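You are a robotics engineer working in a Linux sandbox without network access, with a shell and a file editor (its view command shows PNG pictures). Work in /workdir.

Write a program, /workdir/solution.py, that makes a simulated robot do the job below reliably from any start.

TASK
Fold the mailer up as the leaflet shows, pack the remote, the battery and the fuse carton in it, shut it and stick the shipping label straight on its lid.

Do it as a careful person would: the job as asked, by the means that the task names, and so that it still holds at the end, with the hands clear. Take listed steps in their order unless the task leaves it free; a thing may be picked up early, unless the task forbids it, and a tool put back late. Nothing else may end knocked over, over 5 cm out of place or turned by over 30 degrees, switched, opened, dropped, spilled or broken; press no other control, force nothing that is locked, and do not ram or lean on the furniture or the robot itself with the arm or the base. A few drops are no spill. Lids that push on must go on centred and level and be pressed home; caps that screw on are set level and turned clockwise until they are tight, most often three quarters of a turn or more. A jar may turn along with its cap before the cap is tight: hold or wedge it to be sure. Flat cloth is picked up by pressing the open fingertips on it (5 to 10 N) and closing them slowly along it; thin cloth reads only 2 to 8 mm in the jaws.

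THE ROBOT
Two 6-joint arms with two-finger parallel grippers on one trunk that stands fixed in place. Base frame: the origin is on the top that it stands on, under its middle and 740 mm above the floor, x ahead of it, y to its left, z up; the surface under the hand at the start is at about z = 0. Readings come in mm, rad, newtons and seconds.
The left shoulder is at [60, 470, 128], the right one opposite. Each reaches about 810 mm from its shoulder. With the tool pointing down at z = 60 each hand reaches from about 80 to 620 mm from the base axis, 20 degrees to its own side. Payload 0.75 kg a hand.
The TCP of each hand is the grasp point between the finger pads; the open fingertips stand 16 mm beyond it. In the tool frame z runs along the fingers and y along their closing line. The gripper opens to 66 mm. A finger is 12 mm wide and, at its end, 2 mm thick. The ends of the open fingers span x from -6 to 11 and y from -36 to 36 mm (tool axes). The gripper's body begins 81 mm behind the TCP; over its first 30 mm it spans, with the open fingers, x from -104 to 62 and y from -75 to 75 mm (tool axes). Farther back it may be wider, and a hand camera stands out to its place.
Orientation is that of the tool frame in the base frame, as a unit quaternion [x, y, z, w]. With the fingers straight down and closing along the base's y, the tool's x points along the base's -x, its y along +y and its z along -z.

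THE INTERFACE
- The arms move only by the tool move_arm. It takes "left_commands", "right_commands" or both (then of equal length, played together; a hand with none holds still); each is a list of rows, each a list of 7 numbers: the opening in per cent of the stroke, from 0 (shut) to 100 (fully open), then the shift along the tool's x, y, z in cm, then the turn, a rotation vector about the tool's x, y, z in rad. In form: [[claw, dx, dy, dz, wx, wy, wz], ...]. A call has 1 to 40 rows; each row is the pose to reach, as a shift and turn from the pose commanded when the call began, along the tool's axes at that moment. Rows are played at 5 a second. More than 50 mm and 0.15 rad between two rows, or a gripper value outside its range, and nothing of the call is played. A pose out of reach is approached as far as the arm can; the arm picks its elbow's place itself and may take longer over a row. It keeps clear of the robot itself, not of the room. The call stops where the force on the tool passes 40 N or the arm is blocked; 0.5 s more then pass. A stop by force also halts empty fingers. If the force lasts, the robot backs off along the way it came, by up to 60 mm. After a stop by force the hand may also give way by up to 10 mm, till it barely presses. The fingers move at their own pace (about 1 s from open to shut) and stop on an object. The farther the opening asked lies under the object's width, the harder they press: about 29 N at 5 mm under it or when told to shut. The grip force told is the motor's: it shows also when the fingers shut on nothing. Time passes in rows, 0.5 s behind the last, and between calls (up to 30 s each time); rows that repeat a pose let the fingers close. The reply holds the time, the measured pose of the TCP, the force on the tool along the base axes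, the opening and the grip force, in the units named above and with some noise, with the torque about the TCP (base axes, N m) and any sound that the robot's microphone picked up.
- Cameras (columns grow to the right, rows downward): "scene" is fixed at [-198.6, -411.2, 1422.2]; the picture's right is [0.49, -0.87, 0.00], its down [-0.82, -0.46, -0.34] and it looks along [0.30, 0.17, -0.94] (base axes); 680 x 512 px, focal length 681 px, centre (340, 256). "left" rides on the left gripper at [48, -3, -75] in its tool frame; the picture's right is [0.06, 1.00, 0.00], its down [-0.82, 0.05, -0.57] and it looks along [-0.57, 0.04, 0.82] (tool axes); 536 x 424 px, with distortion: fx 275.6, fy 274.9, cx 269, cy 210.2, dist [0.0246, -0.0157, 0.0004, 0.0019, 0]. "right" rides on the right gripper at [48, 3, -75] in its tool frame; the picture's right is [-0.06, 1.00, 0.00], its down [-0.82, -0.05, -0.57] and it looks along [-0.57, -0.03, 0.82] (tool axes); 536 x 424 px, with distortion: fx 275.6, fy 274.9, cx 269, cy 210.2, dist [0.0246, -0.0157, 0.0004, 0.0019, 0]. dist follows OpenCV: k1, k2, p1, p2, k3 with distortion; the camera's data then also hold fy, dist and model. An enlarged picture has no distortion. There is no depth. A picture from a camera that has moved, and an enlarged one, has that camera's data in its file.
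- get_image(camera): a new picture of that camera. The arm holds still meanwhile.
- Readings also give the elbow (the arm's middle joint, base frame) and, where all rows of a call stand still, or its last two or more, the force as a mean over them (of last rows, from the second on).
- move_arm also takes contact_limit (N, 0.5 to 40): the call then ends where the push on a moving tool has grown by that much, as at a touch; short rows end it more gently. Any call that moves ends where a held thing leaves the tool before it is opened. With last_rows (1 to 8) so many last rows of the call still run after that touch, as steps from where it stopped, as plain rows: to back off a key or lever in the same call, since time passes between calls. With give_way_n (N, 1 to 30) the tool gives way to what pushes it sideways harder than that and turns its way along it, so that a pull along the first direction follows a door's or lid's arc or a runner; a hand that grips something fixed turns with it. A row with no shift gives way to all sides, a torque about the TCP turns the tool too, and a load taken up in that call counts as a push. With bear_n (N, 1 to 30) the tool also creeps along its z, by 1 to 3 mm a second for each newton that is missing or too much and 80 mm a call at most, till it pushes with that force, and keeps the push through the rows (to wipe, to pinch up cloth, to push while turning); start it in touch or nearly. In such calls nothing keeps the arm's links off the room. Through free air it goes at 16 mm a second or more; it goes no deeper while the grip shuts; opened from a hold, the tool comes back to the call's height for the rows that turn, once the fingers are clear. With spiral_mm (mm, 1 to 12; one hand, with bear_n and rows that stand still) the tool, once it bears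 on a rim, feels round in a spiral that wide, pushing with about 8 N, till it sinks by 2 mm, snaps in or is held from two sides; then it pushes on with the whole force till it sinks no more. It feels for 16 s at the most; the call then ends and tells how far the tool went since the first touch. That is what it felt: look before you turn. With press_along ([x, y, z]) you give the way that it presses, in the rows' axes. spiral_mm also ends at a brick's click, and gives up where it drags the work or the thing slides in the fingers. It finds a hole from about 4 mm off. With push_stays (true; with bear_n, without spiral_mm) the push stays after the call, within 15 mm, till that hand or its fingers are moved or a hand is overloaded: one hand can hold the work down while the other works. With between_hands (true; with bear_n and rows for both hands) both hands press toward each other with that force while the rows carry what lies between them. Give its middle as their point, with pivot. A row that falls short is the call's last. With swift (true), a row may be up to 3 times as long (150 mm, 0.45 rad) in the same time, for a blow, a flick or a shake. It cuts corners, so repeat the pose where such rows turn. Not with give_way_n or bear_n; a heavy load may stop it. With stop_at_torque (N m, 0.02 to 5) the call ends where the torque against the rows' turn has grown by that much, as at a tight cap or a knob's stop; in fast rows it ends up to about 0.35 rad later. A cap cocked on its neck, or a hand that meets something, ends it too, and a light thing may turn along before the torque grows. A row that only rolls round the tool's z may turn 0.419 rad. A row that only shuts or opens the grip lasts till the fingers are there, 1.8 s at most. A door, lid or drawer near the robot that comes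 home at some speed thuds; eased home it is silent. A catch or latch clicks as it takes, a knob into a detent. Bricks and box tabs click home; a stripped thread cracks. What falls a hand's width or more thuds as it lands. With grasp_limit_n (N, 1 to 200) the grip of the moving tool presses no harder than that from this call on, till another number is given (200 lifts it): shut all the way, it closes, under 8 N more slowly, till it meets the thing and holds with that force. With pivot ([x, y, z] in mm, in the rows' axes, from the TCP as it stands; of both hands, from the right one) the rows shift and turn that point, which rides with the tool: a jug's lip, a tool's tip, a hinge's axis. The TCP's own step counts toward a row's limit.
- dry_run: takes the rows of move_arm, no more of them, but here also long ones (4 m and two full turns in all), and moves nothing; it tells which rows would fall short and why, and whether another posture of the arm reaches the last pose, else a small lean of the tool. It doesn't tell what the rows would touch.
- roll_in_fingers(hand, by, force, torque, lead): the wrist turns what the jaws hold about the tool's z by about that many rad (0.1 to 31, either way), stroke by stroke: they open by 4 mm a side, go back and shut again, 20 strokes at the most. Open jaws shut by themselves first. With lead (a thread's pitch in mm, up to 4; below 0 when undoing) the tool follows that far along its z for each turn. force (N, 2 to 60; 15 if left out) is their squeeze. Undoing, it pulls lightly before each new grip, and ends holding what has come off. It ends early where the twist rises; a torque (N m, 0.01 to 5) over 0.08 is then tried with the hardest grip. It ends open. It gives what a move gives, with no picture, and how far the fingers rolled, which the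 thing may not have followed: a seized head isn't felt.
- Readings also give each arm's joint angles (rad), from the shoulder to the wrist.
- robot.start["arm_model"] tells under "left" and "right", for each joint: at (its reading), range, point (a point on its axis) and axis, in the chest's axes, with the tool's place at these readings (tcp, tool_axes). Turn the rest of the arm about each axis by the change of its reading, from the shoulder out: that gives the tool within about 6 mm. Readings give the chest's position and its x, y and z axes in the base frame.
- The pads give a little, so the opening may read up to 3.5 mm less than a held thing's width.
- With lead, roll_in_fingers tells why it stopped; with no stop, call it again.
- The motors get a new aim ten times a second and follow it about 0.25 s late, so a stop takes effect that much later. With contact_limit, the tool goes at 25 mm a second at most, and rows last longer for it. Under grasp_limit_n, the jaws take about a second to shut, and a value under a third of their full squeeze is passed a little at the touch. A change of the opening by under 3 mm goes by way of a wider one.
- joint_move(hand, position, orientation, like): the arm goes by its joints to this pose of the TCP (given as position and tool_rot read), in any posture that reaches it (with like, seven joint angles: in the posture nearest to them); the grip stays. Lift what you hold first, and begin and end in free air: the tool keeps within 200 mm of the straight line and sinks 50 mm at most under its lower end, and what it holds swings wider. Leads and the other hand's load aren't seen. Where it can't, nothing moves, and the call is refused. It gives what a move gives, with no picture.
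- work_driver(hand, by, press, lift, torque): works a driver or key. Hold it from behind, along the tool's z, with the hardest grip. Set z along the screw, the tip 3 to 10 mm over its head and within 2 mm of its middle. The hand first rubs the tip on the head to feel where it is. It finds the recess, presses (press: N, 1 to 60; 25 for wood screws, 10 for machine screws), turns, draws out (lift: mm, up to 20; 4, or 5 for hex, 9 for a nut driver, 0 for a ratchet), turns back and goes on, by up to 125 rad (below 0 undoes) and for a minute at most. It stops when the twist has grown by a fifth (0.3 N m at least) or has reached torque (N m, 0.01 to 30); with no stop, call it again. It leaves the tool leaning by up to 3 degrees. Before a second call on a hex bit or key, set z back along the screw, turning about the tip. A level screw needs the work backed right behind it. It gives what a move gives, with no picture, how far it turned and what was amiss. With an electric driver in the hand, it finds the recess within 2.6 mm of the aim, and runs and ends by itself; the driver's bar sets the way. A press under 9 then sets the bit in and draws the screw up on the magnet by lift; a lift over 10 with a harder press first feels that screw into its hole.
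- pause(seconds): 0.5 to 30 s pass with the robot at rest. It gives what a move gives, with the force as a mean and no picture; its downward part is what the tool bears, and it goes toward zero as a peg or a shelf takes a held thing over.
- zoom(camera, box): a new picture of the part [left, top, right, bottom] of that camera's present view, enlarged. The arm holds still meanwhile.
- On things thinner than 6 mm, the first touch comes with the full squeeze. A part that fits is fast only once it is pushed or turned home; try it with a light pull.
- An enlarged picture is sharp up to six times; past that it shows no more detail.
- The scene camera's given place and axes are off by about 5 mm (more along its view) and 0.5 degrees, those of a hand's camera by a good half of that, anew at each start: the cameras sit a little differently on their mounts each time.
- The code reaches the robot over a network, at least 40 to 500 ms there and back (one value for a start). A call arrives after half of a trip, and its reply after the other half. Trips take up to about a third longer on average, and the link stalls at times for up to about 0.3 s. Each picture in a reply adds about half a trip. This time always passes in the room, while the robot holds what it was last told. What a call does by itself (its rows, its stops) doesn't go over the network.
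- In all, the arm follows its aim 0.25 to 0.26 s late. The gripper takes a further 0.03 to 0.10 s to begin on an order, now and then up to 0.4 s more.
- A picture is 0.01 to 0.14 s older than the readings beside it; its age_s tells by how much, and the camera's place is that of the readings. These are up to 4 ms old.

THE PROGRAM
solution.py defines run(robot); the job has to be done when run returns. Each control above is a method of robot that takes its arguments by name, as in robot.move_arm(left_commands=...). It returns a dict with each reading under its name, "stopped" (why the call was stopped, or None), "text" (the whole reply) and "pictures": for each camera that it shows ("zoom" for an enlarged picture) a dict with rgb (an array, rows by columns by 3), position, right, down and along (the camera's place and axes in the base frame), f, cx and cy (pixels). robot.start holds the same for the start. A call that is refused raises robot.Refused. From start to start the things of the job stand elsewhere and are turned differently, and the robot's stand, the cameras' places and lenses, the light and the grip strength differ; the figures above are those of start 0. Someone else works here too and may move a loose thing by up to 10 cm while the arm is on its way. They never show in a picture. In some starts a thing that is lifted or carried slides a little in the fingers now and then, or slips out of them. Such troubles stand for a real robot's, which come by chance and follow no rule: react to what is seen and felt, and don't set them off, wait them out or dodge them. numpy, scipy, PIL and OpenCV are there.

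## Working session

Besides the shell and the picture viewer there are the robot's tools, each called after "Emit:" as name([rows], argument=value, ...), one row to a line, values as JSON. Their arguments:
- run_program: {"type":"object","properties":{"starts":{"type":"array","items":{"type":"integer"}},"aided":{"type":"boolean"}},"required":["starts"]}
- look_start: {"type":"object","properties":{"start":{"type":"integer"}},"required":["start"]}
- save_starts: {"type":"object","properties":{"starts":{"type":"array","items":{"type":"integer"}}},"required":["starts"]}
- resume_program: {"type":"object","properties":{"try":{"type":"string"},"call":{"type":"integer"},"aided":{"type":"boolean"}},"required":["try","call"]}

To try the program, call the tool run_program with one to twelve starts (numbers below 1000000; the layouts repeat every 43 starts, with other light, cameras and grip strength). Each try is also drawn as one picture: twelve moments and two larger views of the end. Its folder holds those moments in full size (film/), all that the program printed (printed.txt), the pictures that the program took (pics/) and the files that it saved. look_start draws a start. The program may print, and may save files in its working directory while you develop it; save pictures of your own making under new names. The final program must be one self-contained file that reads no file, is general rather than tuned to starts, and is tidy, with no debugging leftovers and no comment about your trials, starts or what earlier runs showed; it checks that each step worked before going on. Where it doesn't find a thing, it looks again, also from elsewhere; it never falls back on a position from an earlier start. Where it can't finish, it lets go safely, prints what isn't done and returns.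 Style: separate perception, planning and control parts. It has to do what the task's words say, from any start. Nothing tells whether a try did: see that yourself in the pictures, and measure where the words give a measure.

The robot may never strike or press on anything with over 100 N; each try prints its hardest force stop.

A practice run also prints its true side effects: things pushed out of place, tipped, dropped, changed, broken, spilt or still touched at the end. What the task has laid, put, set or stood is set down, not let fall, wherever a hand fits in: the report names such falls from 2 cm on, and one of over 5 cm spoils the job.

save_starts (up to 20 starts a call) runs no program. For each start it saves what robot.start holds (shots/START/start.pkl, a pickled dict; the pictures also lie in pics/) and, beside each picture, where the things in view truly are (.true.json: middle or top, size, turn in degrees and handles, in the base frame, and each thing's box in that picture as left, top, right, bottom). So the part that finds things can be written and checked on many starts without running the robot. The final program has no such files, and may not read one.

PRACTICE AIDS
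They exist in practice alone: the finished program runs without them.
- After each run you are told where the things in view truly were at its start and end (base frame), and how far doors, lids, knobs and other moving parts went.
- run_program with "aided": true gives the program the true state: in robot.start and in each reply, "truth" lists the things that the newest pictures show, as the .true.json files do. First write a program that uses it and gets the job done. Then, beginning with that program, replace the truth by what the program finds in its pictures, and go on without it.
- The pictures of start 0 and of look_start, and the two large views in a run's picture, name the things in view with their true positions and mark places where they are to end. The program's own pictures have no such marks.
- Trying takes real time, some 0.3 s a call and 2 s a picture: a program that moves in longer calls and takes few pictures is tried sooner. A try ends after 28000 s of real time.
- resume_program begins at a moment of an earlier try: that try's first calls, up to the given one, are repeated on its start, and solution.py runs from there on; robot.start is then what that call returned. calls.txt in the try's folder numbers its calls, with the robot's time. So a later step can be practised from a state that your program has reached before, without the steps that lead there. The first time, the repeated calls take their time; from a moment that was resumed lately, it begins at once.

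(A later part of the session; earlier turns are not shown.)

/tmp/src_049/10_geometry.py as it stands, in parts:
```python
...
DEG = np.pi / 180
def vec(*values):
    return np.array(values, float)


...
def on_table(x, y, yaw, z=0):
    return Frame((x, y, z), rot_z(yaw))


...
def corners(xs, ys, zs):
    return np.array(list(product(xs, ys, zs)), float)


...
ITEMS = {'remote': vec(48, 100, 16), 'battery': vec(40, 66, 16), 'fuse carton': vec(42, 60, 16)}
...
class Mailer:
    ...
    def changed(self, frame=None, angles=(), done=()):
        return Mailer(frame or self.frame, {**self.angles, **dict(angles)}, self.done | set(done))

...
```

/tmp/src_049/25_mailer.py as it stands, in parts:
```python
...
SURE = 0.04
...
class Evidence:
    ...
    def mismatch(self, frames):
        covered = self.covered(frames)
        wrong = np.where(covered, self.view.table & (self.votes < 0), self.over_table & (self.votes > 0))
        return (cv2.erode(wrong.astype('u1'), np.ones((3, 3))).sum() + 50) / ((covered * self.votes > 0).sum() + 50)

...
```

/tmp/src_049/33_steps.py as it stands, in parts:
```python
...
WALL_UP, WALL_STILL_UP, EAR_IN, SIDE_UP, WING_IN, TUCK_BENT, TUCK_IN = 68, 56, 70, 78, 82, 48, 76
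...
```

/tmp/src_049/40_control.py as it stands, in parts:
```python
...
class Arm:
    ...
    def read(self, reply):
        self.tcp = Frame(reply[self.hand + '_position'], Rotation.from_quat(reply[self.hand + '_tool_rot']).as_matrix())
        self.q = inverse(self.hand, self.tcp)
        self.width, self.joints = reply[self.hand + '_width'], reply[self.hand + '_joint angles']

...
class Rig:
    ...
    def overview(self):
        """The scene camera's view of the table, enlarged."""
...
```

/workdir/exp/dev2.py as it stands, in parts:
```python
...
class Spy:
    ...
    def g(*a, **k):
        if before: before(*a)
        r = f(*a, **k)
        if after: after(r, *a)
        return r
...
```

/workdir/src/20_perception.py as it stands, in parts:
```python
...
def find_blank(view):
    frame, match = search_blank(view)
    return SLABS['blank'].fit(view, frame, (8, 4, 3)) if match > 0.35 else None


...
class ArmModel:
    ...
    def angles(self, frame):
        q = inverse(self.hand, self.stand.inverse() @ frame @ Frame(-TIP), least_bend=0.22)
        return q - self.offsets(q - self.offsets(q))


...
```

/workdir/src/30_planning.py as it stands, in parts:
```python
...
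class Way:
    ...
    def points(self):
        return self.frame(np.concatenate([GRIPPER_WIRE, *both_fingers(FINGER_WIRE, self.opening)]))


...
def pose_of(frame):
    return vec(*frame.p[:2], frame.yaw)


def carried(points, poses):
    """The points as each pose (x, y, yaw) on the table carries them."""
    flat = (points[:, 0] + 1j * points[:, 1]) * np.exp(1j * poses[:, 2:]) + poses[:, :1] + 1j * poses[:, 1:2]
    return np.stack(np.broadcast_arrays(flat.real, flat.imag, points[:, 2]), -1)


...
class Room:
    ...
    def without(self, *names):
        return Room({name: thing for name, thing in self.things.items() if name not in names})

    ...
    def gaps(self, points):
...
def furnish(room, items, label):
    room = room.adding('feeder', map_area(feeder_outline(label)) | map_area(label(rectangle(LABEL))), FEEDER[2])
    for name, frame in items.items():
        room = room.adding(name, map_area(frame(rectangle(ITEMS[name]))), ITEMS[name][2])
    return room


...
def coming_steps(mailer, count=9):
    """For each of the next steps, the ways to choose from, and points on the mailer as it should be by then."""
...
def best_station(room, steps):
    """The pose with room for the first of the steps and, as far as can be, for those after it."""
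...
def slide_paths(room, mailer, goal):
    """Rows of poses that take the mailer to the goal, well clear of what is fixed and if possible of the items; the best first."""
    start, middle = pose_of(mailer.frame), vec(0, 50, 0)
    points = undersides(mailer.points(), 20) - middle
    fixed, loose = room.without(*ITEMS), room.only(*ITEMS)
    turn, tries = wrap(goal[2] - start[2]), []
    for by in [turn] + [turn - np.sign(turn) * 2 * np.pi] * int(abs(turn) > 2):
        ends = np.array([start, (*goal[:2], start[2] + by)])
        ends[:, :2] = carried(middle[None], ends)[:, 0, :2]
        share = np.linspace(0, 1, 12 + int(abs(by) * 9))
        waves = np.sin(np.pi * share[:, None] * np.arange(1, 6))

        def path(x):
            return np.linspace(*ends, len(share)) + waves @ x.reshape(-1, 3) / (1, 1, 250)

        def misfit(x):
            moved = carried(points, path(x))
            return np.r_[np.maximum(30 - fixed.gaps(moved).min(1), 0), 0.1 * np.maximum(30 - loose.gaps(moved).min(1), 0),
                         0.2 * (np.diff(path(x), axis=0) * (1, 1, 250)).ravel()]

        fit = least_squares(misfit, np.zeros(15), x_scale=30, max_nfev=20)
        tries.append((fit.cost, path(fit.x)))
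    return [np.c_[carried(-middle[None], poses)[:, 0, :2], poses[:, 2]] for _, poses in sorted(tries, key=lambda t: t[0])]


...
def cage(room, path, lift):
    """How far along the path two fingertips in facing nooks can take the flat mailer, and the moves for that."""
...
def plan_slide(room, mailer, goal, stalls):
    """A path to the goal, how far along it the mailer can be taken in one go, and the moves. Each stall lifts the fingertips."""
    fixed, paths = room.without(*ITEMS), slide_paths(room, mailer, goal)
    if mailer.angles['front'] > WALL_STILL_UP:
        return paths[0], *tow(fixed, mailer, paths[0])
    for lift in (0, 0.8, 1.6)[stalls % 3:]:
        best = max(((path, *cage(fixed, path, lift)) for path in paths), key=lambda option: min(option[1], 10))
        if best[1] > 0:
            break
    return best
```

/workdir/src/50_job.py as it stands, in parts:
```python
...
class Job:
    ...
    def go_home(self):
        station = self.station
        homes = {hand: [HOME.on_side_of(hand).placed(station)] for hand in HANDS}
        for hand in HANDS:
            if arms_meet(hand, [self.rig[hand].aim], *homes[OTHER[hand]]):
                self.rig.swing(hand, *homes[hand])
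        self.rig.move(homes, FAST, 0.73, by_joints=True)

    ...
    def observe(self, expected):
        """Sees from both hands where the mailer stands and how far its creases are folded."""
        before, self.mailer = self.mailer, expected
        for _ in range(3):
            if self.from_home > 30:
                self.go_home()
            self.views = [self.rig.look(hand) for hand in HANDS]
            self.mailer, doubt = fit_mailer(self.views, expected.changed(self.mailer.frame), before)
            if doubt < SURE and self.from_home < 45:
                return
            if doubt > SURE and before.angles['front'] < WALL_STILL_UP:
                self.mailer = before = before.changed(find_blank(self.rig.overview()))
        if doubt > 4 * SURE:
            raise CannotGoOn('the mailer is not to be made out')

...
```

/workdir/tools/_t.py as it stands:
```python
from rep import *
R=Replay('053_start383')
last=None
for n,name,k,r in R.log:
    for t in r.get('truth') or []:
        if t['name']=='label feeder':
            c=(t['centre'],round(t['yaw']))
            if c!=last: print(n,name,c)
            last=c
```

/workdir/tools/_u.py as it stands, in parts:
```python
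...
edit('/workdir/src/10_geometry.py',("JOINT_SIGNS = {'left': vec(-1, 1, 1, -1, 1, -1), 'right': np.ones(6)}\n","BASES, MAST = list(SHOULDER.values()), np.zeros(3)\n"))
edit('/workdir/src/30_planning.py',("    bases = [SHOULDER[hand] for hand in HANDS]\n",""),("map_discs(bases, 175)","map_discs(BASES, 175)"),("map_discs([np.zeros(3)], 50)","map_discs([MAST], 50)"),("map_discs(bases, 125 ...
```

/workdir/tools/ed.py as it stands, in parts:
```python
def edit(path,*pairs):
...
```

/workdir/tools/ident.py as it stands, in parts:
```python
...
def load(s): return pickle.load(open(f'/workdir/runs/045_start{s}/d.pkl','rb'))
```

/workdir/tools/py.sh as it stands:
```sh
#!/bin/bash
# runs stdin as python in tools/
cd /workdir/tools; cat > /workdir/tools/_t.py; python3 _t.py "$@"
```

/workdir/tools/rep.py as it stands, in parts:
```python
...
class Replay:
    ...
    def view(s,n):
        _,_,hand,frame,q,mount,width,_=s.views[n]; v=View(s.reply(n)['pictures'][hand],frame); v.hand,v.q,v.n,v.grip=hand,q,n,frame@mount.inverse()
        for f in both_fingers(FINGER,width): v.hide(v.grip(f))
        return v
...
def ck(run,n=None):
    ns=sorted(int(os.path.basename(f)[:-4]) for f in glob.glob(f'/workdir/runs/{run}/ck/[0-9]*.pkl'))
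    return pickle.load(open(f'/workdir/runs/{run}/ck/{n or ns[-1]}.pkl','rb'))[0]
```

```bash
cd /workdir; cat tools/dry.py | head -70; tools/py.sh <<'E'
from rep import *
d=ck('053_start383',19); fixed,_=pickle.load(open('/workdir/runs/053_start383/ck/fixed.pkl','rb'))
room=furnish(fixed,d['items'],d['label']); m=d['mailer']; goal=vec(285,75,-83*DEG); F=room.without(*ITEMS)
for pose in (pose_of(m.frame),(375,29,47.5*DEG)):
  mm=m.changed(on_table(*pose))
  for p in slide_paths(room,mm,goal):
    print(cage(F,p,0)[0]); print((p*(1,1,1/DEG)).round().astype(int).T); print(F.gaps(carried(mm.points(),p)).min(1).round())
E
```

```text
"""plays src on a perfect robot with true things; reports moves, clearances and joint limits.  dry.py [-v] starts"""
import sys,os,pickle,time,glob,json,traceback,numpy as np
V='-v' in sys.argv
src=''.join(open(f).read() for f in sorted(glob.glob('/workdir/src/*.py'))); exec(compile(src,'solution.py','exec')); LINES=src.splitlines()
np.set_printoptions(precision=0,suppress=True,linewidth=200)
def truth(n):
    T={}
    for f in sorted(glob.glob(f'/workdir/shots/{n}/pics/*.true.json')):
        d=json.load(open(f))
        for t in (d if isinstance(d,list) else d['things']): T[t['name']]=t
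    return T
class Solid:
    def __init__(s,c,step=14): s.faces=np.unique(ConvexHull(c).equations.round(4),axis=0); s.points=wire(np.array(c,float),step)
    def gap(s,p): return (p@s.faces[:,:3].T+s.faces[:,3]).max(1).min()
GS=[Solid(g) for g in GRIPPER]; FS={s:Solid(FINGER*(1,s,1)) for s in(1,-1)}
PS={n:Solid([(u,v,z) for u,v in p[3] for z in(0,CARD)],8) for n,p in PANELS.items()}
def parts(w): return [(w.frame,s) for s in GS]+[(w.frame@Frame((0,s*w.opening/2,0)),f) for s,f in FS.items()]
def gapb(A,B):
    g=[]
    for a,b in((A,B),(B,A)):
        p=np.concatenate([f(s.points) for f,s in a]); g+=[s.gap(f.local(p)) for f,s in b]
    return min(g)
class Fake:
    class Refused(Exception): pass
    def __init__(s,n): s.start=pickle.load(open(f'/workdir/shots/{n}/start.pkl','rb')); s.t=0; s.n=0
    def move_arm(s,**k):
        s.t+=len(k['left_commands'])/5+.8; s.n+=1; r=dict(s.start); r['stopped']=None; r['text']='time_s'; r['heard']='click, click'
        for h in HANDS:
            a=job.rig[h]; F=forward(h,a.wanted); r[h+'_position']=F.p; r[h+'_tool_rot']=Rotation.from_matrix(F.R).as_quat(); r[h+'_width']=a.aim.opening+2
        return r
Fake.dry_run=lambda s,**k:{'text':''} if max(map(len,k.values()))<=40 else 1/0
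Fake.joint_move=lambda s,**k:{**s.start,'stopped':None}
trace=[]; oc=Arm.command
def command(a,w): r=oc(a,w); trace.append((a.hand,w,a.wanted)); return r
Arm.command=command
om=Rig.move; moving=set()
def move(rig,ways,*a,**k):
    trace.clear(); om(rig,ways,*a,**k); o=''
    if not trace: return
    P={h:[(w,q) for hh,w,q in trace if hh==h] for h in HANDS}
    g=min([gapb(parts(a),parts(b)) for (a,_),(b,_) in list(zip(*P.values()))[::-2] if np.linalg.norm(a.frame.p-b.frame.p)<330]+[99])
    if g<(15 if V else 6): o+=f' HANDS {g:.0f}'
    for h in ways:
        Q=np.array([q for _,q in P[h]])
        for j in range(6):
            if Q[:,j].min()<[-3,-1.75,.3,-3,.17,-3][j] or Q[:,j].max()>JOINT_HIGH[j]+.03: o+=f' {h[0]}q{j} {Q[:,j].min():.2f}..{Q[:,j].max():.2f}'
        if len(Q)>1 and np.abs(np.diff(Q,axis=0)).max()>.6: o+=f' {h[0]}jump {np.abs(np.diff(Q,axis=0)).max():.2f}'
        pts=np.concatenate([w.points() for w,_ in P[h]])
        for n in('tall','plates','bases','shoulders','feeder','upper arms'):
            g=ROOM.only(n).gaps(pts).min()
            if g<4 and not(n=='feeder' and stage=='stick'): o+=f' {h[0]}:{n} {g:.0f}'
        m=job.mailer
        for n in PANELS:
            c=n; mv=False
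            while c: mv|=c in moving; c=PANELS[c][0]
            fr=panel_frame(n,m.angles)
            if mv or np.allclose(fr.R,np.eye(3)) or (moving and not V): continue
            if PS[n].gap((m.frame@fr).local(pts))>25: continue
            g=min(gapb(parts(w),[(m.frame@fr,PS[n])]) for w,_ in P[h])
            if g<(3 if V else 0): o+=f' {h[0]}:{n} {g:.0f}'
    if o:
        f=[f for f in traceback.extract_stack() if f.filename=='solution.py'][-1]
        print('   !',WHERE[0] if f.name=='perform' else f.name+': '+LINES[f.lineno-1].strip()[:45],'->',o)
Rig.move=move; WHERE=['']; TAG={}
og=Plan.go
def go(p,*a,**k):
    og(p,*a,**k); f=sys._getframe(1)
    while f.f_code.co_name in('hold','leave'): f=f.f_back
    TAG[id(p.moves[-1][0])]=(p,f.f_code.co_name+': '+LINES[f.f_lineno-1].strip()[:50])
Plan.go=go; op=Rig.perform
11
[[392 392 392 392 392 391 390 388 386 384 381 378 374 371 366 362 358 353 348 344 339 334 329 325 320 316 312 308 304 301 298 295 292 290 288 287 286 285 285 285]
 [ 62  59  55  52  49  45  42  39  36  34  31  29  26  24  23  21  20  19  19  18  18  19  20  21  22  24  26  29  31  34  37  41  44  48  52  57  61  66  70  75]
 [ 98  94  89  85  80  75  71  66  61  57  52  47  43  38  33  29  24  19  15  10   5   1  -4  -9 -13 -18 -23 -27 -32 -36 -41 -46 -50 -55 -60 -64 -69 -74 -78 -83]]
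[ 24.  27.  22.  17.  20.  30.  44.  28.  13.  -1.  -1.  -4.  -8. -14. -13.   8.  25.  40.  29.  24.  27.  33.  35.  28.  28.  36.  50.  60.  53.  51.  50.  44.  40.  40.  41.  36.  34.  36.  43.
  44.]
15
[[392 391 389 388 386 384 381 379 376 373 369 366 362 358 355 351 346 342 338 334 330 326 322 318 314 310 307 304 301 298 295 293 291 289 288 286 286 285 285 285]
 [ 62  67  71  76  80  84  88  92  96  99 102 105 108 110 112 114 115 116 117 117 118 117 117 116 115 114 112 110 108 106 103 100  98  95  91  88  85  82  78  75]
 [ 98 103 108 112 117 121 126 131 135 140 144 149 153 158 163 167 172 176 181 185 190 195 199 204 208 213 217 222 227 231 236 240 245 250 254 259 263 268 272 277]]
[ 24.  18.  19.  24.  26.  10.  -8. -20. -19. -16. -14. -13. -14. -15. -16.  -9.  10.  26.  26.  28.  26.  31.  34.  31.  30.  32.  36.  43.  44.  29.  16.   7.   6.   3.  -3.  -5.  -6.  11.  27.
  44.]
17
[[375 372 369 366 362 359 356 353 350 347 343 340 337 333 329 326 322 318 315 312 308 305 302 300 297 295 292 290 289 287 286 285]
 [ 29  30  30  31  31  31  30  29  28  27  26  24  23  23  23  23  24  25  27  29  32  35  38  42  46  50  54  58  62  67  71  75]
 [ 48  43  38  34  29  25  20  16  12   8   3  -1  -5  -9 -13 -17 -21 -26 -30 -34 -38 -42 -46 -50 -54 -58 -62 -67 -71 -75 -79 -83]]
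[ -6.  -8. -11.  -6.  14.  32.  48.  40.  36.  36.  38.  42.  41.  36.  35.  42.  52.  58.  51.  45.  44.  44.  41.  36.  36.  41.  41.  37.  35.  37.  44.  44.]
12
[[375 377 380 382 383 385 386 387 387 387 387 387 386 385 383 382 380 377 374 371 368 364 361 357 353 348 344 340 336 331 327 323 319 315 311 307 304 300 297 294 292 290 288 286 285 285 285 285]
 [ 29  33  38  42  47  51  56  60  65  69  73  78  82  86  90  94  98 102 106 109 112 115 117 119 120 121 121 121 121 120 119 118 117 116 115 114 113 112 110 108 105 102  99  95  90  85  80  75]
 [ 48  52  57  62  67  72  77  82  87  92  97 102 106 111 116 121 126 131 136 140 145 150 155 160 166 171 176 181 186 191 196 200 205 210 214 219 223 228 232 237 242 246 251 256 261 267 272 277]]
[ -6.  -4.  -4.  13.  29.  46.  36.  29.  28.  32.  35.  30.  25.  28.  30.  23.   6. -11. -13. -11.  -8.  -7. -10. -12. -10.   8.  26.  29.  31.  30.  36.  34.  31.  31.  34.  39.  46.  45.  30.
  17.  12.  11.   8.   3.  -5.   6.  24.  44.]
```

```bash
cd /workdir; sed -n 70,140p tools/dry.py; cat tools/dryall.sh; grep -n "def points" -A6 src/10_geometry.py; ls runs | awk -F_ '$1>=42' | wc -l
```

```text
Plan.go=go; op=Rig.perform
def perform(rig,moves,frame=Frame()):
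    for mv in moves:
        p,WHERE[0]=TAG.get(id(mv[0]),(None,'slide')); moving.clear()
        moving.update(['x']+[k for k,v in p.result.items() if abs(v-job.mailer.angles[k])>20] if p else ['floor']); op(rig,[mv],frame)
    moving.clear(); LOG.append(WHERE[0].split(':')[0][:9]+(f'({p.hand[0]}{job.room.slack(p.ways(),pose_of(job.mailer.frame)[None])[0]:.0f})' if p else '')); return True
Rig.perform=perform
fit_mailer=lambda v,e,b:(e,0); Rig.look=lambda *a:None; Job.calibrate=lambda *a:None
find_in_box=lambda *a:None; SLABS['label'].fit=lambda v,f,r:f if r[0]==12 or job.tries['lay the label',] else None
def find_thing(v,n,near): return job.label if n=='label' else job.items[n]
def spy(name,fmt):
    f=globals()[name]
    def g(*a,**k):
        t=time.time(); r=f(*a,**k); LOG.append(fmt(r,*a)+(f'[{time.time()-t:.1f}s]' if V else '')); return r
    globals()[name]=g
spy('best_station',lambda r,*a:f'STATION{r*(1,1,1/DEG)}'); spy('parking_place',lambda r,*a:f'PARK {a[1][:3]}{r.p[:2]}')
spy('label_options',lambda r,*a:f'LABEL {r[0][0]:.0f}{r[0][1:]}' if r else 'NOLABEL'); spy('plan_slide',lambda r,ro,m,*a:f'cage{r[1]}/{len(r[0])-1}' if m.angles['front']<20 else 'tow')
spy('nudges',lambda r,ro,n,i:f'NUDGE{r[0][0]:.0f}')
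for n in map(int,[a for a in sys.argv[1:] if a!='-v']):
    fake=Fake(n); job=Job(fake); T=truth(n); F=lambda k,z=0:on_table(*T[k]['centre'][:2],T[k]['yaw']*DEG,z); LOG=[]; TAG.clear()
    job.mailer=Mailer(F('mailer')); job.items={k:F(k) for k in ITEMS}; job.label=F('shipping label',75)
    g=map_grid(0); v=job.rig.scene; tab=clear_table([v])
    ys,xs=np.nonzero(cv2.morphologyEx(tab.astype('u1'),cv2.MORPH_OPEN,np.ones((5,5)))); clear=cv2.fillConvexPoly(np.zeros(MAP_SHAPE,'u1'),cv2.convexHull(np.c_[xs,ys].astype('i4')),1)>0
    if n not in(5,37): clear|=(g[...,0]>-80)&(g[...,0]<690)&(abs(g[...,1])<560)
    if 'leaflet' in T: clear&=~map_area(F('leaflet')(rectangle(T['leaflet']['size'])))
    else:
        w=cv2.morphologyEx((v.from_above((v.brightness>105)&~v.table&~v.card,g)&((g[...,0]>440)|(g[...,0]<0))).astype('u1'),cv2.MORPH_CLOSE,np.ones((25,25)))>0; clear&=~w
    job.fixed=job.rig.room=fixtures(clear,job.mailer,job.items,job.label); ROOM=job.room
    try:
        for stage in('set_up','fold','pack','fold','stick','fold','inspect')[:int(os.environ.get('N',9))]: getattr(job,stage)()
    except (CannotGoOn,Blocked) as e: LOG.append('FAIL '+str(e))
    print(n,' '.join(LOG).replace('.]',']').replace('. ',' '),f't={fake.t:.0f} calls={fake.n}',flush=True)
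#!/bin/bash
cd /workdir; (timeout 1500 python3 tools/dry.py $(seq 0 2 42) > /tmp/d0.txt 2>&1 & timeout 1500 python3 tools/dry.py $(seq 1 2 42) > /tmp/d1.txt 2>&1; wait)
grep -hv '^   !' /tmp/d0.txt /tmp/d1.txt | sort -n | python3 -c "
import sys,re
for l in sys.stdin:
    if not l[0].isdigit(): print(l.rstrip()); continue
    print(l.split()[0],*re.findall(r'path-\d+|NUDGE\S+|cage\S+|\w+\([lr]-\d+\)|FAIL.*',l),'tows',l.count('slide')-l.count('cage'),'park',l.count('PARK'),re.sub(r\"[' ]|ight|eft\",'',(re.findall(r'LABEL.*?\d\)(?= )',l)+[''])[0][5:]),end=' | ')
"
244:    def points(self):
245-        """Points on the rims of all panels, in the mailer's own frame."""
246-        return np.concatenate([panel_frame(name, self.angles)(rim) for name, rim in PANEL_RIMS.items()])
247-
248-
249-def as_seen_by(hand, angles):
250-    """The angles, named so that side 1 is this hand's side."""
78
```

```bash
cd /workdir; cat > tools/paths.py <<'E'
from rep import *
cache='/tmp/goals.pkl'; G=pickle.load(open(cache,'rb')) if os.path.exists(cache) else {}
def cases():
    seen=set()
    for r in sorted(glob.glob('/workdir/runs/0[45]*'),reverse=True):
        n=int(r.split('start')[1])
        if n%43 in seen or not os.path.exists(r+'/ck/fixed.pkl') or not os.path.exists(r+'/out.txt'): continue
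        k=re.findall(r'@(\d+) set_up',open(r+'/out.txt').read())
        if not k: continue
        seen.add(n%43); r=os.path.basename(r)
        d=ck(r,int(k[0])); fixed,_=pickle.load(open(f'/workdir/runs/{r}/ck/fixed.pkl','rb'))
        room=furnish(fixed,d['items'],d['label']); m=d['mailer']
        if r not in G: G[r]=best_station(room.without(*ITEMS),coming_steps(m)); pickle.dump(G,open(cache,'wb'))
        yield r,n%43,room,m,G[r]
if __name__=='__main__':
  for r,n,room,m,goal in cases():
    F=room.without(*ITEMS); t=time.process_time(); P=slide_paths(room,m,goal); t=time.process_time()-t
    print(n,*(f'{g[0]:.0f}>{g[1:].min():.0f}' for p in P for g in [F.gaps(carried(m.points(),p)).min(1)]),f'{t:.1f}s',end=' | ',flush=True)
E
cd tools; time python3 paths.py
```

```text
41 -30>-7 0.1s | 39 24>-14 24>-20 1.9s | 37 -104>-97 -104>-90 0.9s | 29 30>36 0.2s | 23 51>55 0.1s | 18 31>23 31>-39 1.2s | 14 -10>-17 0.1s | 10 12>19 0.1s | 8 15>22 0.1s | 4 -27>-20 0.2s | 3 21>27 0.2s | 1 4>7 4>-8 0.8s | 33 13>25 0.1s | 32 -17>-8 0.1s | 26 29>-23 29>-30 1.2s | 22 69>72 0.1s | 19 33>40 0.3s | 17 61>74 0.2s | 16 44>48 0.1s | 12 27>35 0.1s | 7 29>28 0.1s | 5 -55>-47 0.2s | 2 -4>14 -4>-18 1.6s | 0 -6>-4 -6>-47 1.2s | 42 56>63 0.1s | 31 26>29 0.3s | 28 -22>-19 0.1s | 20 8>13 0.2s | 38 -22>-8 0.1s | 36 13>22 0.3s | 35 2>4 0.1s | 30 8>26 0.1s | 27 97>109 0.2s | 34 39>40 0.0s | 25 21>28 0.1s | 24 44>22 0.2s | 15 57>67 0.1s | 9 52>46 0.3s | 6 35>45 0.1s | 13 -23>-5 0.2s | 21 -8>5 0.2s | 40 15>16 0.1s | 11 33>34 0.1s | 
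real	3m39.678s
user	3m26.691s
sys	0m12.979s
```

```bash
cd /workdir; tools/py.sh <<'E'
from ed import edit
edit('src/30_planning.py',("""        fit = least_squares(misfit, np.zeros(15), x_scale=30, max_nfev=20)
""","""        bulges = np.pad(corners(np.arange(-90, 91, 30), np.arange(-150, 151, 30), [0]), ((0, 0), (0, 12)))
        fit = least_squares(misfit, min(bulges, key=lambda x: np.square(misfit(x)).sum()), x_scale=30, max_nfev=20)
"""))
edit('src/25_mailer.py',("""        wrong = np.where(covered, self.view.table & (self.votes < 0), self.over_table & (self.votes > 0))
""","""        pieces = cv2.connectedComponents((self.votes > 0).astype('u1'))[1]
        attached = np.isin(pieces, pieces[covered * self.votes > 0])
        wrong = np.where(covered, self.view.table & (self.votes < 0), self.over_table & attached)
"""))
edit('src/50_job.py',("""        before, self.mailer = self.mailer, expected
        for _ in range(3):
            if self.from_home > 30:
                self.go_home()
""","""        before, self.mailer, doubt = self.mailer, expected, 0
        for _ in range(3):
            if doubt > SURE and before.angles['front'] < WALL_STILL_UP:
                self.mailer = self.mailer.changed(find_blank(self.rig.overview()))
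            if self.from_home > 30:
                self.go_home()
"""),("""            if doubt > SURE and before.angles['front'] < WALL_STILL_UP:
                self.mailer = before = before.changed(find_blank(self.rig.overview()))
""",""))
E
sed -n 232,243p src/10_geometry.py; grep -n "def find_blank" -A22 src/20_perception.py; cd tools; time python3 paths.py
```

```text
    return panel_frame(PANELS[name][0], angles) @ crease(name, angles.get(name, 0)) if name else Frame()


class Mailer:
    """Where the mailer stands, how far its creases are folded, and the steps that a picture can't vouch for."""

    def __init__(self, frame, angles=(), done=()):
        self.frame, self.angles, self.done = frame, {**dict.fromkeys(PANELS, 0.0), **dict(angles)}, set(done)

    def changed(self, frame=None, angles=(), done=()):
        return Mailer(frame or self.frame, {**self.angles, **dict(angles)}, self.done | set(done))

222:def find_blank(view):
223-    frame, match = search_blank(view)
224-    return SLABS['blank'].fit(view, frame, (8, 4, 3)) if match > 0.35 else None
225-
226-
227-def find_thing(view, name, near):
228-    rough = search_thing([view], name, near)
229-    return rough and SLABS[name].fit(view, rough, (14, 7, 4))
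230-
231-
232-def find_in_box(views, mailer, name):
233-    """An item's rough frame in the mailer's frame, if it lies in the open box."""
234-    for view, panel in product(views, list(PANELS)[1:]):
235-        view.hide((mailer.frame @ panel_frame(panel, mailer.angles))(PANEL_RIMS[panel]), 1)
236-    found = search_thing(views, name, mailer.frame.p)
237-    found = found and mailer.frame.inverse() @ found
238-    return found if found and (np.abs(found.p[:2]) < (85, 55)).all() else None
239-
240-
241-def locate_camera(view, mailer, trust=0.02):
242-    """The camera's true frame, from the flat mailer's outline, and the weights of that frame's errors."""
243-    def moved(x):
244-        return Frame(view.frame.p + x[:3], rot(x[3:] / 300) @ view.frame.R)
41 -30>18 0.5s | 39 24>24 24>25 2.6s | 37 -104>-89 -104>-90 2.5s | 29 30>31 0.8s | 23 51>51 0.5s | 18 31>22 31>10 2.4s | 14 -10>-5 0.4s | 10 12>25 0.5s | 8 15>27 0.6s | 4 -27>10 0.4s | 3 21>31 0.3s | 1 4>7 4>11 1.7s | 33 13>27 0.7s | 32 -17>14 0.4s | 26 29>26 29>28 2.2s | 22 69>72 0.3s | 19 33>42 0.4s | 17 61>62 0.5s | 16 44>48 0.3s | 12 27>27 0.6s | 7 29>32 0.4s | 5 -55>-43 1.5s | 2 -4>20 -4>8 2.2s | 0 -6>5 -6>4 3.2s | 42 56>49 0.5s | 31 26>30 0.8s | 28 -22>8 0.5s | 20 8>24 0.5s | 38 -22>19 0.4s | 36 13>25 0.2s | 35 2>23 0.2s | 30 8>26 0.3s | 27 97>103 0.4s | 34 39>40 0.1s | 25 21>28 0.2s | 24 44>28 0.3s | 15 57>57 0.2s | 9 52>46 0.2s | 6 35>38 0.2s | 13 -23>10 0.2s | 21 -8>22 0.1s | 40 15>26 0.2s | 11 33>34 0.2s | 
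real	0m33.231s
user	0m33.237s
sys	0m0.144s
```

```bash
cd /workdir; sed -i 's/key=lambda option: min(option\[1\], 10))/key=lambda option: min(option[1], 4))/' src/30_planning.py; cat src/36_handling.py; cat exp/p.py; cat exp/m0.py
```

```text
# ---- Looking round, and handling the items and the label
SURVEY = [way((250, -150, 260), (5, 0), -90, STROKE), way((165, 0, 165), (25, -20), -35, STROKE), HOME,
          way((160, 40, 160), (15, 15), 35, STROKE), way((270, 70, 270), (5, 0), 90, STROKE)]
CLOSE_SURVEY = [way((150, -30, 100), (20, -25), -35, STROKE), way((135, 40, 90), (3, -6), -6, STROKE),
                way((160, 130, 120), (15, 28), 35, STROKE), way((190, 20, 100), (31, 5), 0, STROKE), HOME]
WIDE_SURVEY = [way((u, v, 285), camera=camera, opening=STROKE)
               for u, v, camera in ((250, -150, -90), (420, 60, -90), (200, -120, 45), (270, 70, 90))]
FAR_LOOK, CLOSE_LOOK = 170, 90
LEANS = 10, 19


def near_shoulder(hand, goal, height):
    """A way on the line from the shoulder to the goal, close enough in for the arm to swing round freely."""
    out = (goal.frame.p - SHOULDER[hand])[:2]
    return Way(Frame((*(SHOULDER[hand][:2] + unit(out) * np.clip(np.linalg.norm(out), 270, 330)), height), goal.frame.R), goal.opening)


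def with_mailer(room, mailer):
    points = mailer.frame(mailer.points())
    for name, low, high in (('walls', 12, 80), ('lid', 80, 260)):
        some = points[(points[:, 2] > low) & (points[:, 2] <= high)]
        if len(some):
            room = room.adding(name, map_discs(some, 6), some[:, 2].max())
    return room


def item_grip(name, lean):
    return way((0, 0, 6), (0, -lean), 90, ITEMS[name][0] + 16)


def spare(room, hand, ways):
    """The mm to spare for a hand that may come close to things."""
    return min(room.gaps(swept({hand: ways})).min() - 3, reach_slack({hand: ways})[0])


def best_item_grip(room, name, item, ready=None):
    """The hand for an item, the item's frame turned to suit it, its lean, and the mm to spare. A ready hand is favoured."""
    def merit(option):
        hand, frame, lean, slack = option
        return (min(slack, 16) + min(slack, 60) / 30 - lean / 3 - np.linalg.norm(item.p - SHOULDER[hand]) / 100
                + 7 * (hand == ready and frame is item))

    return max(((hand, frame, lean, spare(room.without(name), hand, [item_grip(name, lean).but(up).placed(frame) for up in (0, 40)]))
                for hand, frame, lean in product(HANDS, (item, item @ HALF_TURN), LEANS)), key=merit)


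def pushes(name, item, hand, quarter, length):
    """Ways in which shut fingers push an item along one of its axes, each with how much it is to be avoided."""
    along, (x, y, _) = (item.R @ rot_z(quarter * np.pi / 2))[:, 0], SHOULDER[hand] - item.p
    for lean, camera, aside in product((-36, -20, 5, 22, 38), (90, 0, -90), (0, -12, 12)):
        start = item.p - along * ITEMS[name][quarter % 2] / 2 + 5 * UP + aside * np.cross(along, UP)
        yield ([way(start + along * by + UP * up, unit((x, y)) * lean, np.arctan2(y, x) / DEG + camera)
                for by, up in ((-12 - abs(lean) / 2, 45), (-12 - abs(lean) / 2, 0), (length - 5, 0), (length - 15, 45))],
               10 + abs(lean) / 10 + abs(aside))


def tugs(name, item, quarter, length):
    """As pushes, for pinching an item by one end and drawing it along."""
    (width, long, _), end = ITEMS[name], 2 - quarter
    for lean, camera in product((15, 35), (90, -90)) if quarter % 2 else ():
        yield ([way((0, end * (long / 2 - 11 + by), 7 + up), (0, end * lean), camera, width + wider).placed(item)
                for by, up, wider in ((0, 45, 14), (0, 0, 14), *[(0, 0, -5)] * 4, (length, 0, -5), *[(length, 0, 14)] * 4, (length, 45, 14))],
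               lean / 10)


def nudges(room, name, item):
    """Moves that bring an item toward where it can be gripped, as (merit, hand, ways, its frame by then), the best first."""
    options, others = [], room.without(name)
    for quarter, length in product(range(4), (60, 110)):
        moved = item.shifted(length * (item.R @ rot_z(quarter * np.pi / 2))[:, 0])
        gain = min(best_item_grip(room, name, moved)[3], 30) - length / 10
        free = others.gaps(moved(along_edges(rectangle(ITEMS[name]), 10)[0])).min()
        for hand in HANDS:
            for ways, drawback in (*pushes(name, item, hand, quarter, length), *tugs(name, item, quarter, length)):
                slack = spare(others, hand, ways)
                options.append((gain + 3 * min(slack, free, 6) + min(slack, 25) - drawback, hand, ways, moved))
    return sorted(options, key=lambda option: -option[0])


def best_viewpoint(room, hand, point, height, camera):
    """A way from which the hand's camera sees the point clear of the fingers, turned as nearly as can be as asked."""
    def viewpoint(bearing, lean):
        R = hand_axes(unit((SHOULDER[hand] - point)[:2]) * lean, bearing)
        return Way(Frame(point + R @ (0.1 * height + 12, 0, -height), R), STROKE)

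    def merit(option):
        return min(room.slack({hand: [viewpoint(*option)]})[0], AMPLE) - abs(option[0] - camera) / 30 - abs(option[1]) / 10

    return viewpoint(*max(product(camera + np.arange(-180, 180, 30), (0, 15, 30, -15, -28)), key=merit))


def parking_place(room, name, hand, item, lean, wanted):
    """A frame for an item that is clear of the points where room is wanted, and can be got to in a straight line."""
    here = pose_of(item)
    poses = here + corners(np.arange(-300, 301, 20), np.arange(-300, 301, 20), np.arange(-60, 61, 30) * DEG)
    others, outline = room.without(name), along_edges(rectangle(ITEMS[name]), 20)[0]
    ways = {hand: [item_grip(name, lean)]}
    clear = Room().adding('wanted', map_discs(wanted, 12), 100).gaps(carried(outline, poses)).min(1)
    slack = [others.slack(ways, poses, outline), clear - 20]
    slack += [others.slack({hand: [item_grip(name, lean).but(40)]}, here + (poses - here) * share, outline + UP * 40) + 10
              for share in (0.25, 0.5, 0.75)]
    score = np.minimum(np.min(slack, 0), 20) - np.linalg.norm((poses - here) * (1, 1, 40), axis=1) / 25
    return on_table(*poses[score.argmax()])


def packing_place(name, packed):
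    """An item's frame in the box: as far as can be from those in it already, or on top of them if there is no room."""
    half = ITEMS[name][0] / 2
    places = np.arange(half - 75, 76 - half)
    spans = [frame(rectangle(ITEMS[other]))[:, 0] for other, frame in packed.items()]
    gaps = np.min([200 - places, *(np.maximum(span.min() - places, places - span.max()) - half for span in spans)], 0)
    return Frame((places[gaps.argmax()], 2, CARD + ITEMS[name][2] * (gaps.max() < 0)))


def grip_in_box(name, item):
    """The grip on an item that has fallen into the box, and where along the item that is."""
    item = item if np.cos(item.yaw) > 0 else item @ HALF_TURN
    (u, v, _), opening = item.p, ITEMS[name][0] + 14
    tilt = -np.sign(u) * np.interp(abs(u) + opening / 2, (56, 72), (0, 10)) * DEG
    along = Frame((0, np.clip(-v, -12, 12), 0))
    return item_grip(name, LEANS[0]).but(opening=opening).placed(item @ along @ Frame(UP * (CARD + 9 * abs(tilt)), rot_y(tilt))), along


def packing_ways(name, hand, lean, place):
    """The ways into the box, down to the place, and out. Near a side wall the hand tilts, so that its fingers clear it."""
    (u, v, _), (width, length, _) = place.p, ITEMS[name]
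    tilt = -np.sign(u) * np.interp(abs(u) + width / 2, (52, 75), (0, 18)) * DEG
    put = item_grip(name, lean).but(opening=width - 5).placed(place @ Frame(UP * (0.5 + abs(np.sin(tilt)) * width / 2), rot_y(tilt)))
    over = [Way(Frame(p, put.frame.R), put.opening) for p in ((0.6 * u, -55, 114), (0.6 * u, v, 104))]
    way_in = [way((200, -70, 125), (5, -12), 90, put.opening).on_side_of(hand), *over]
    down = [put.placed(Frame((-0.3 * u, 0, 26))), put.but(8), put]
    # A long item goes against the back wall, to leave room for the tuck flap.
    down.append(put.placed(Frame((0, 7 * (length > 80), 0))))
    loose = down[-1].but(opening=width + 6).placed(Frame((9 * tilt, 0, 0)))
    return way_in, down, [w.but(opening=loose.opening) for w in (loose, down[0], *way_in[::-1])]


LABEL_SPOT = 15, 187, 0
LABEL_GRIPS = {(bend, s * skew, camera) for (bend, skew), s, camera in
               product(((60, 0), (55, 25), (54, 35), (52, 45), (51, 55), (50, 65), (35, 65)), (1, -1), (0, 180))}


def label_pinch(skew):
    """Where on the label the fingers pinch, turned so that the hand comes from -y."""
    return on_table(12 * np.sin(skew * DEG), FEEDER_LIP - 5 - 6 * abs(np.sin(skew * DEG)), skew * DEG)


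def peel_label(bend, skew, camera):
    """Ways in the label's frame: to its free end, under it to bend it up and pinch it, and off the feeder."""
    lip = Frame((0, FEEDER_LIP, 0))
    pinch = lip @ Frame(R=rot_x(-bend * DEG)) @ lip.inverse() @ label_pinch(skew) @ way((0, 0, 0), (0, -90), camera).frame

    def lower_tip(y, z, opening, x=0):
        return Way(pinch.shifted(vec(x, y, z) + rot_x(-bend * DEG) @ UP * opening / 2), opening)

    before, aside = (-16, 34 * np.sign(skew)) if abs(skew) > 50 else (-30, 0)
    return ([lower_tip(before, z, 60, aside) for z in (60, -20)],
            [lower_tip(-10, -18, 60), lower_tip(-8, -11, 50), lower_tip(-4.5, -4, 40)]
            + [lower_tip(0, 0, opening) for opening in (30, 22, 14, 7, 0, 0)],
            [lower_tip(10, 21, 0), lower_tip(35, 76, 0)])


def show_label(hand, skew, camera):
    """The way that shows the held label to the other hand, and the frame in which the label should then be."""
    in_hand = (label_pinch(skew) @ way((0, 0, 0), (0, -90), camera).frame).inverse()
    ways = [way((20, 0, 170), (18, 0), bearing).on_side_of(hand) for bearing in (70, -70)]
    shown = min(ways, key=lambda w: (w.frame @ in_hand).R[0, 2] * SIDE[hand])
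    return shown, shown.frame @ in_hand


OFF_LID = way((200, 0, 150), (25, 5), -90)


def label_place(angles):
    """The label's frame on the shut lid, in the mailer's frame."""
    return Frame(panel_frame('lid', angles)(LABEL_SPOT))


def lay_label(plan, target, held_at, camera):
    """Lets the label's far end touch the lid and lays it back. The helper pins it, while the finger peels off its glue."""
    free, sideways = LABEL[1] / 2 - held_at.p[1], (target @ held_at).R[0, 1]

    def lower_tip(z, ahead, slope, opening=0):
        # The label bends only across its length, however it is held.
        R = rot_x(-slope) @ held_at.R @ hand_axes((0, -90), camera)
        z = max(z, 6 - min(np.concatenate(both_fingers(FINGER[:8], 0)) @ R[2]))
        point = held_at.p * (1, 1, 0) + (0, z * np.tan(first / 2) + ahead - 6, z) + rot_x(-slope) @ UP * opening / 2
        return Way(target @ Frame(point, R), opening).on_side_of(plan.hand)

    first, laid, last = (vec(48, 48, 56) + vec(14, 32, 36) * sideways ** 2) * DEG
    touching = free * np.sin(first)
    pin = way(target((0, 20, -1)) * (-SIDE[plan.hand], 1, 1) + (14, 0, 0), (40, 16), -90)
    way_in = [OFF_LID, pin.placed(Frame((60, 0, 32))), pin.but(26)]
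    plan.go([lower_tip(free + 45, -25, first)], way_in[:2])
    plan.go([lower_tip(touching + 10, -5, first)], learn=0.4)
    plan.go([lower_tip(touching, 0, first), lower_tip(0.6 * touching, 1.5, first), lower_tip(0, 4, laid)], speed=40)
    plan.go(helper=way_in[2:])
    plan.hold(pin, 14)
    plan.go([lower_tip(0, 4, slope, opening) for slope, opening in ((laid, 8), (laid, 16), (last, 24))]
            + [lower_tip(9, -38, last, 24), lower_tip(38, -60, last, 24)], speed=40)
    plan.go([lower_tip(70, -80, last, 24), lower_tip(130, -110, first, 24)])
    plan.go(helper=[pin, *way_in[::-1]], speed=FAST)


def press_label(plan, angles):
    """Dabs the label down all over, while the helper holds the lid beside it."""
    def dab(u, v, up=0, force=0):
        return way(target((u, v, up)) * (SIDE[plan.hand], 1, 1), (20, 0), 90, push=-UP * force)

    target = label_place(angles)
    pin = way((68, target.p[1], target.p[2] - 1), (40, 16), -90)
    plan.go([OFF_SIDE.but(20), dab(0, 30, 60)], [OFF_LID, pin.but(30)])
    plan.hold(pin, 14)
    plan.go([dab(0, 30, 12)], learn=0.3)
    plan.go([dab(u, v, *how) for v, u in product(np.linspace(34, -34, 8), (-15, 15))
             for how in ((7, 0), (0, 0), (-1, 7), (-1, 7), (7, 0))], speed=150)
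    plan.done.add('label pressed')
    plan.leave([dab(15, -34, 50), OFF_SIDE.but(20)], [pin, pin.but(30), OFF_LID])


def clear_of_box(ways):
    return (np.abs(np.concatenate([w.frame(GRIPPER_WIRE) for w in ways])) - (99, 66, 75)).max(1).min()


def hands_apart(plan):
    """About the least gap between the hands at the ends of a plan's moves."""
    now, gaps = {hand: HOME.on_side_of(hand) for hand in HANDS}, []
    for ways, _ in plan.moves:
        now.update({hand: some[-1] for hand, some in ways.items()})
        gaps.append(np.linalg.norm(now['left'].points()[:, None] - now['right'].points(), axis=-1).min())
    return min(gaps)


def label_plan(mailer, hand, grip, turns, slip=Frame()):
    plan, (_, skew, camera) = Plan(hand), grip
    lay_label(plan, label_place(mailer.angles) @ on_table(0, 0, turns * np.pi), slip @ label_pinch(skew), camera)
    return plan


def laying_slack(room, plan, poses):
    return min(room.slack(plan.ways(), poses).max(), hands_apart(plan) - 15, clear_of_box(plan.ways()[plan.hand]), AMPLE)


def label_options(room, label, mailer, movable=False):
    """Ways to take the label and stick it on, as (merit, hand, grip, half turns on the lid), the best first."""
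    options, around, poses = [], with_mailer(room, mailer), STATIONS[::37] if movable else pose_of(mailer.frame)[None]
    for hand, grip in product(HANDS, LABEL_GRIPS):
        near, pinch, off = ([w.placed(label) for w in ways] for ways in peel_label(*grip))
        slack = min(around.without('feeder').slack({hand: near + pinch[-1:] + off})[0],
                    around.gaps(np.concatenate([w.frame(GRIPPER_WIRE) for w in near + pinch])).min() - 8)
        for turns in (0, 1) if slack > -30 else ():
            least = min(slack, laying_slack(room, label_plan(mailer, hand, grip, turns), poses))
            options.append((least - abs(grip[1]) / 8 - 2 * turns, hand, grip, turns))
    return sorted(options, reverse=True)


def last_steps(room, mailer, items, label):
    """As coming_steps, for all that follows the folding: shutting, labelling and packing."""
    shut = mailer.changed(on_table(*BEST_STATION), {'back': 90, 'lid': 90, 'tuck': 90})
    options = label_options(room, label, shut, movable=True)
    choices = [[label_plan(shut, *option[1:]).ways() for option in options if option[0] > options[0][0] - 2.5]]
    for name, item in items.items():
        hand, _, lean, _ = best_item_grip(room, name, item)
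        choices.append([{hand: packing_ways(name, hand, lean, packing_place(name, {}))[0]}])
    steps = list(coming_steps(mailer.changed(done=['packed', 'label laid'])))
    return steps[:1] + [(some, mailer.points()) for some in choices if some] + steps[1:]


RESUME, STAGES = None, 'survey set_up stick'
MOST = 3
_stick2, _peel_label = Job.stick, peel_label
def stick2(j):
    global LABEL_GRIPS, laying_slack, peel_label
    laying_slack = lambda *a: AMPLE
    if VARIANT in (290, 277, 299, 235): LABEL_GRIPS = {g for g in LABEL_GRIPS if g[0] == 75}
    elif VARIANT in (300, 289): LABEL_GRIPS = {g for g in LABEL_GRIPS if g[0] == 70}
    else:
        def peel_label(*g):
            return [[w.placed(Frame((0, 0, 40 * (j.tries['look at the label',] < 2)))) for w in ws] for ws in _peel_label(*g)]
    count = j.count
    def c(*w, **k):
        if w == ('lay the label',): raise CannotGoOn('test over')
        count(*w, **k)
    j.count = c
    _stick2(j)
Job.stick = stick2
RESUME, STAGES = None, 'survey set_up fold pack stick inspect'
MOST = 3
```

```bash
cd /workdir; grep -h "^  label (" runs/04[2-9]*/out.txt runs/05*/out.txt | sed 's/.*(\(.\)\(.*\), (\([0-9]*, [-0-9]*\),.*/\3/' | sed 's/-//' | sort | uniq -c
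```

```text
     20 50, 65
      1 51, 55
     13 52, 45
     10 54, 35
     14 55, 25
     51 60, 0
      3 70, 25
      6 75, 0
```

```bash
cd /workdir; grep -n -A12 "@.* stick" runs/053_start354/out.txt | cut -c1-200; grep "peel" runs/053_start354/moves.txt | cut -c1-200; for r in 053_start348 053_start358 049_start294; do echo $r; grep "peel" runs/$r/moves.txt | cut -c1-150 | sed -n 3,5p; done; grep -n "FINGER\b.*=" -A3 src/10_geometry.py; grep -n "^TIP\|^FEEDER\|^LABEL" src/10_geometry.py
```

```text
80:@362 stick
81-  label fit None
82-  label fit None
83-  label fit (2,-0,0.8)
84-  #365 saw label err(-1,-2,0.5)
85-  label (14, ('right', (60, 0, 0), 0))
86-  label fit None
87-  label fit None
88-  label fit None
89-  label fit None
90-  label fit None
91-  label fit None
92-  label fit None
#367 844s peel:2390 r[440 -43 153] e[-1.2 -1.1 -1.5] F[-1 0 4] w60 LAB[436 -17 75] y14 t0 [75, 76] | [329, 45, 2] -84 t0 F88 B84 L98 oL90 rL89 iL90 beL90 feL90 wL96
#368 846s peel:2391 r[440 -42 103] e[-0.4 -0.2 -1.5] F[0 0 3] w60 LAB[436 -17 75] y14 t0 [75, 76] | [329, 45, 2] -84 t0 F88 B84 L98 oL90 rL89 iL90 beL90 feL90 wL96
#369 847s peel:2392 r[441 -42 73] e[0.1 -0.5 -1. ] F[0 0 3] w60 LAB[436 -17 75] y14 t0 [75, 76] | [329, 45, 2] -84 t0 F88 B84 L98 oL90 rL89 iL90 beL90 feL90 wL96
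#370 850s peel:2399 r[440 -37 82] e[-0.2 0.8 2.8] F[-1 5 0] w0 LAB[429 11 75] y15 t0 [75, 76] | [329, 45, 2] -84 t0 F88 B84 L98 oL90 rL89 iL90 beL90 feL90 wL96
#371 853s peel:2403 r[431 -2 156] e[0.1 1.5 0.6] F[1 -4 -3] w0 LAB[429 11 75] y15 t0 [75, 76] | [329, 45, 2] -84 t0 F88 B84 L98 oL90 rL89 iL90 beL90 feL90 wL96
#372 854s peel:2404 r[432 -4 211] e[0.8 0.2 5.2] F[0 1 -4] w0 LAB[429 11 75] y15 t0 [75, 76] | [329, 45, 2] -84 t0 F88 B84 L98 oL90 rL89 iL90 beL90 feL90 wL96
053_start348
#390 965s peel:2392 r[367 -104 75] e[1. 0.6 0.4] F[0 0 3] w60 LAB[364 -81 75] y1 t0 [75, 76] | [327, 42, 2] -83 t0 F89 B85 L97 oR90 rR95 feR90 oL90 rL
#391 968s peel:2399 r[367 -99 84] e[1.3 2. 4.3] F[-3 7 2] w0 LAB[365 -71 87] y1 t0 [75, 98] | [327, 42, 2] -83 t0 F89 B85 L97 oR90 rR95 feR90 oL90 rL9
#392 971s peel:2403 r[365 -66 156] e[0.1 -0.4 0.8] F[1 -3 -4] w0 LAB[363 -54 136] y1 t63 [100, 171] | [327, 42, 2] -83 t0 F89 B85 L97 oR90 rR95 feR90 
053_start358
#417 908s peel:2392 r[423 -43 74] e[0.4 0.5 0.1] F[0 0 3] w60 LAB[427 -19 75] y-5 t0 [75, 76] | [325, 50, 2] -83 t0 F84 B84 L98 oL90 rL89 iL91 beL90 f
#418 911s peel:2399 r[424 -35 89] e[0.6 4.1 9.7] F[-1 8 5] w0 LAB[427 -24 101] y-5 t73 [75, 126] | [325, 50, 2] -83 t0 F84 B84 L98 oL90 rL89 iL91 beL9
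#419 913s peel:2403 r[427 -4 156] e[0.6 0.6 0.8] F[1 -4 -3] w0 LAB[431 12 128] y-5 t63 [93, 164] | [325, 50, 2] -83 t0 F84 B84 L98 oL90 rL89 iL91 beL9
049_start294
#372 901s peel:2335 r[401 -75 73] e[-0.1 0.2 -0.9] F[-1 -1 3] w60 | [330, 48, 2] -84 t0 F87 B85 L97 rR95 feR90 oL90 rL95 iL85 beL90 feL90 wL89
#373 904s peel:2342 r[407 -68 84] e[4.3 4.3 5.1] F[5 4 9] w2 | [330, 48, 2] -84 t0 F87 B85 L97 rR95 feR90 oL90 rL95 iL85 beL90 feL90 wL89
#374 907s peel:2346 r[423 -44 159] e[-1.3 -0.3 3.8] F[-1 1 -4] w0 | [330, 48, 2] -84 t0 F87 B85 L97 oL90 rL95 iL85 beL90 feL90 wL89
136:FINGER = np.concatenate([corners((-5, 5), (0, 1.5), [0]), corners((-25, 20), (6, 27), [-55]),
137-                         corners((-31, 25), (8, 27), [-69]), corners((-21, 15), (10, 27), [-90])])
138-GRIPPER = [corners((-21, 15), (-75, 75), (-114, -90)), corners((-33, 33), (-33, 33), (-235, -114)),
139-           corners((15, 59), (-23, 23), (-130, -85)),
99:TIP = vec(3, 0, 16)
150:LABEL, FEEDER = vec(58, 80, 0), vec(120, 118, 75)
151:FEEDER_LIP = -16.5  # along the label's y; beyond it the label hangs free
```

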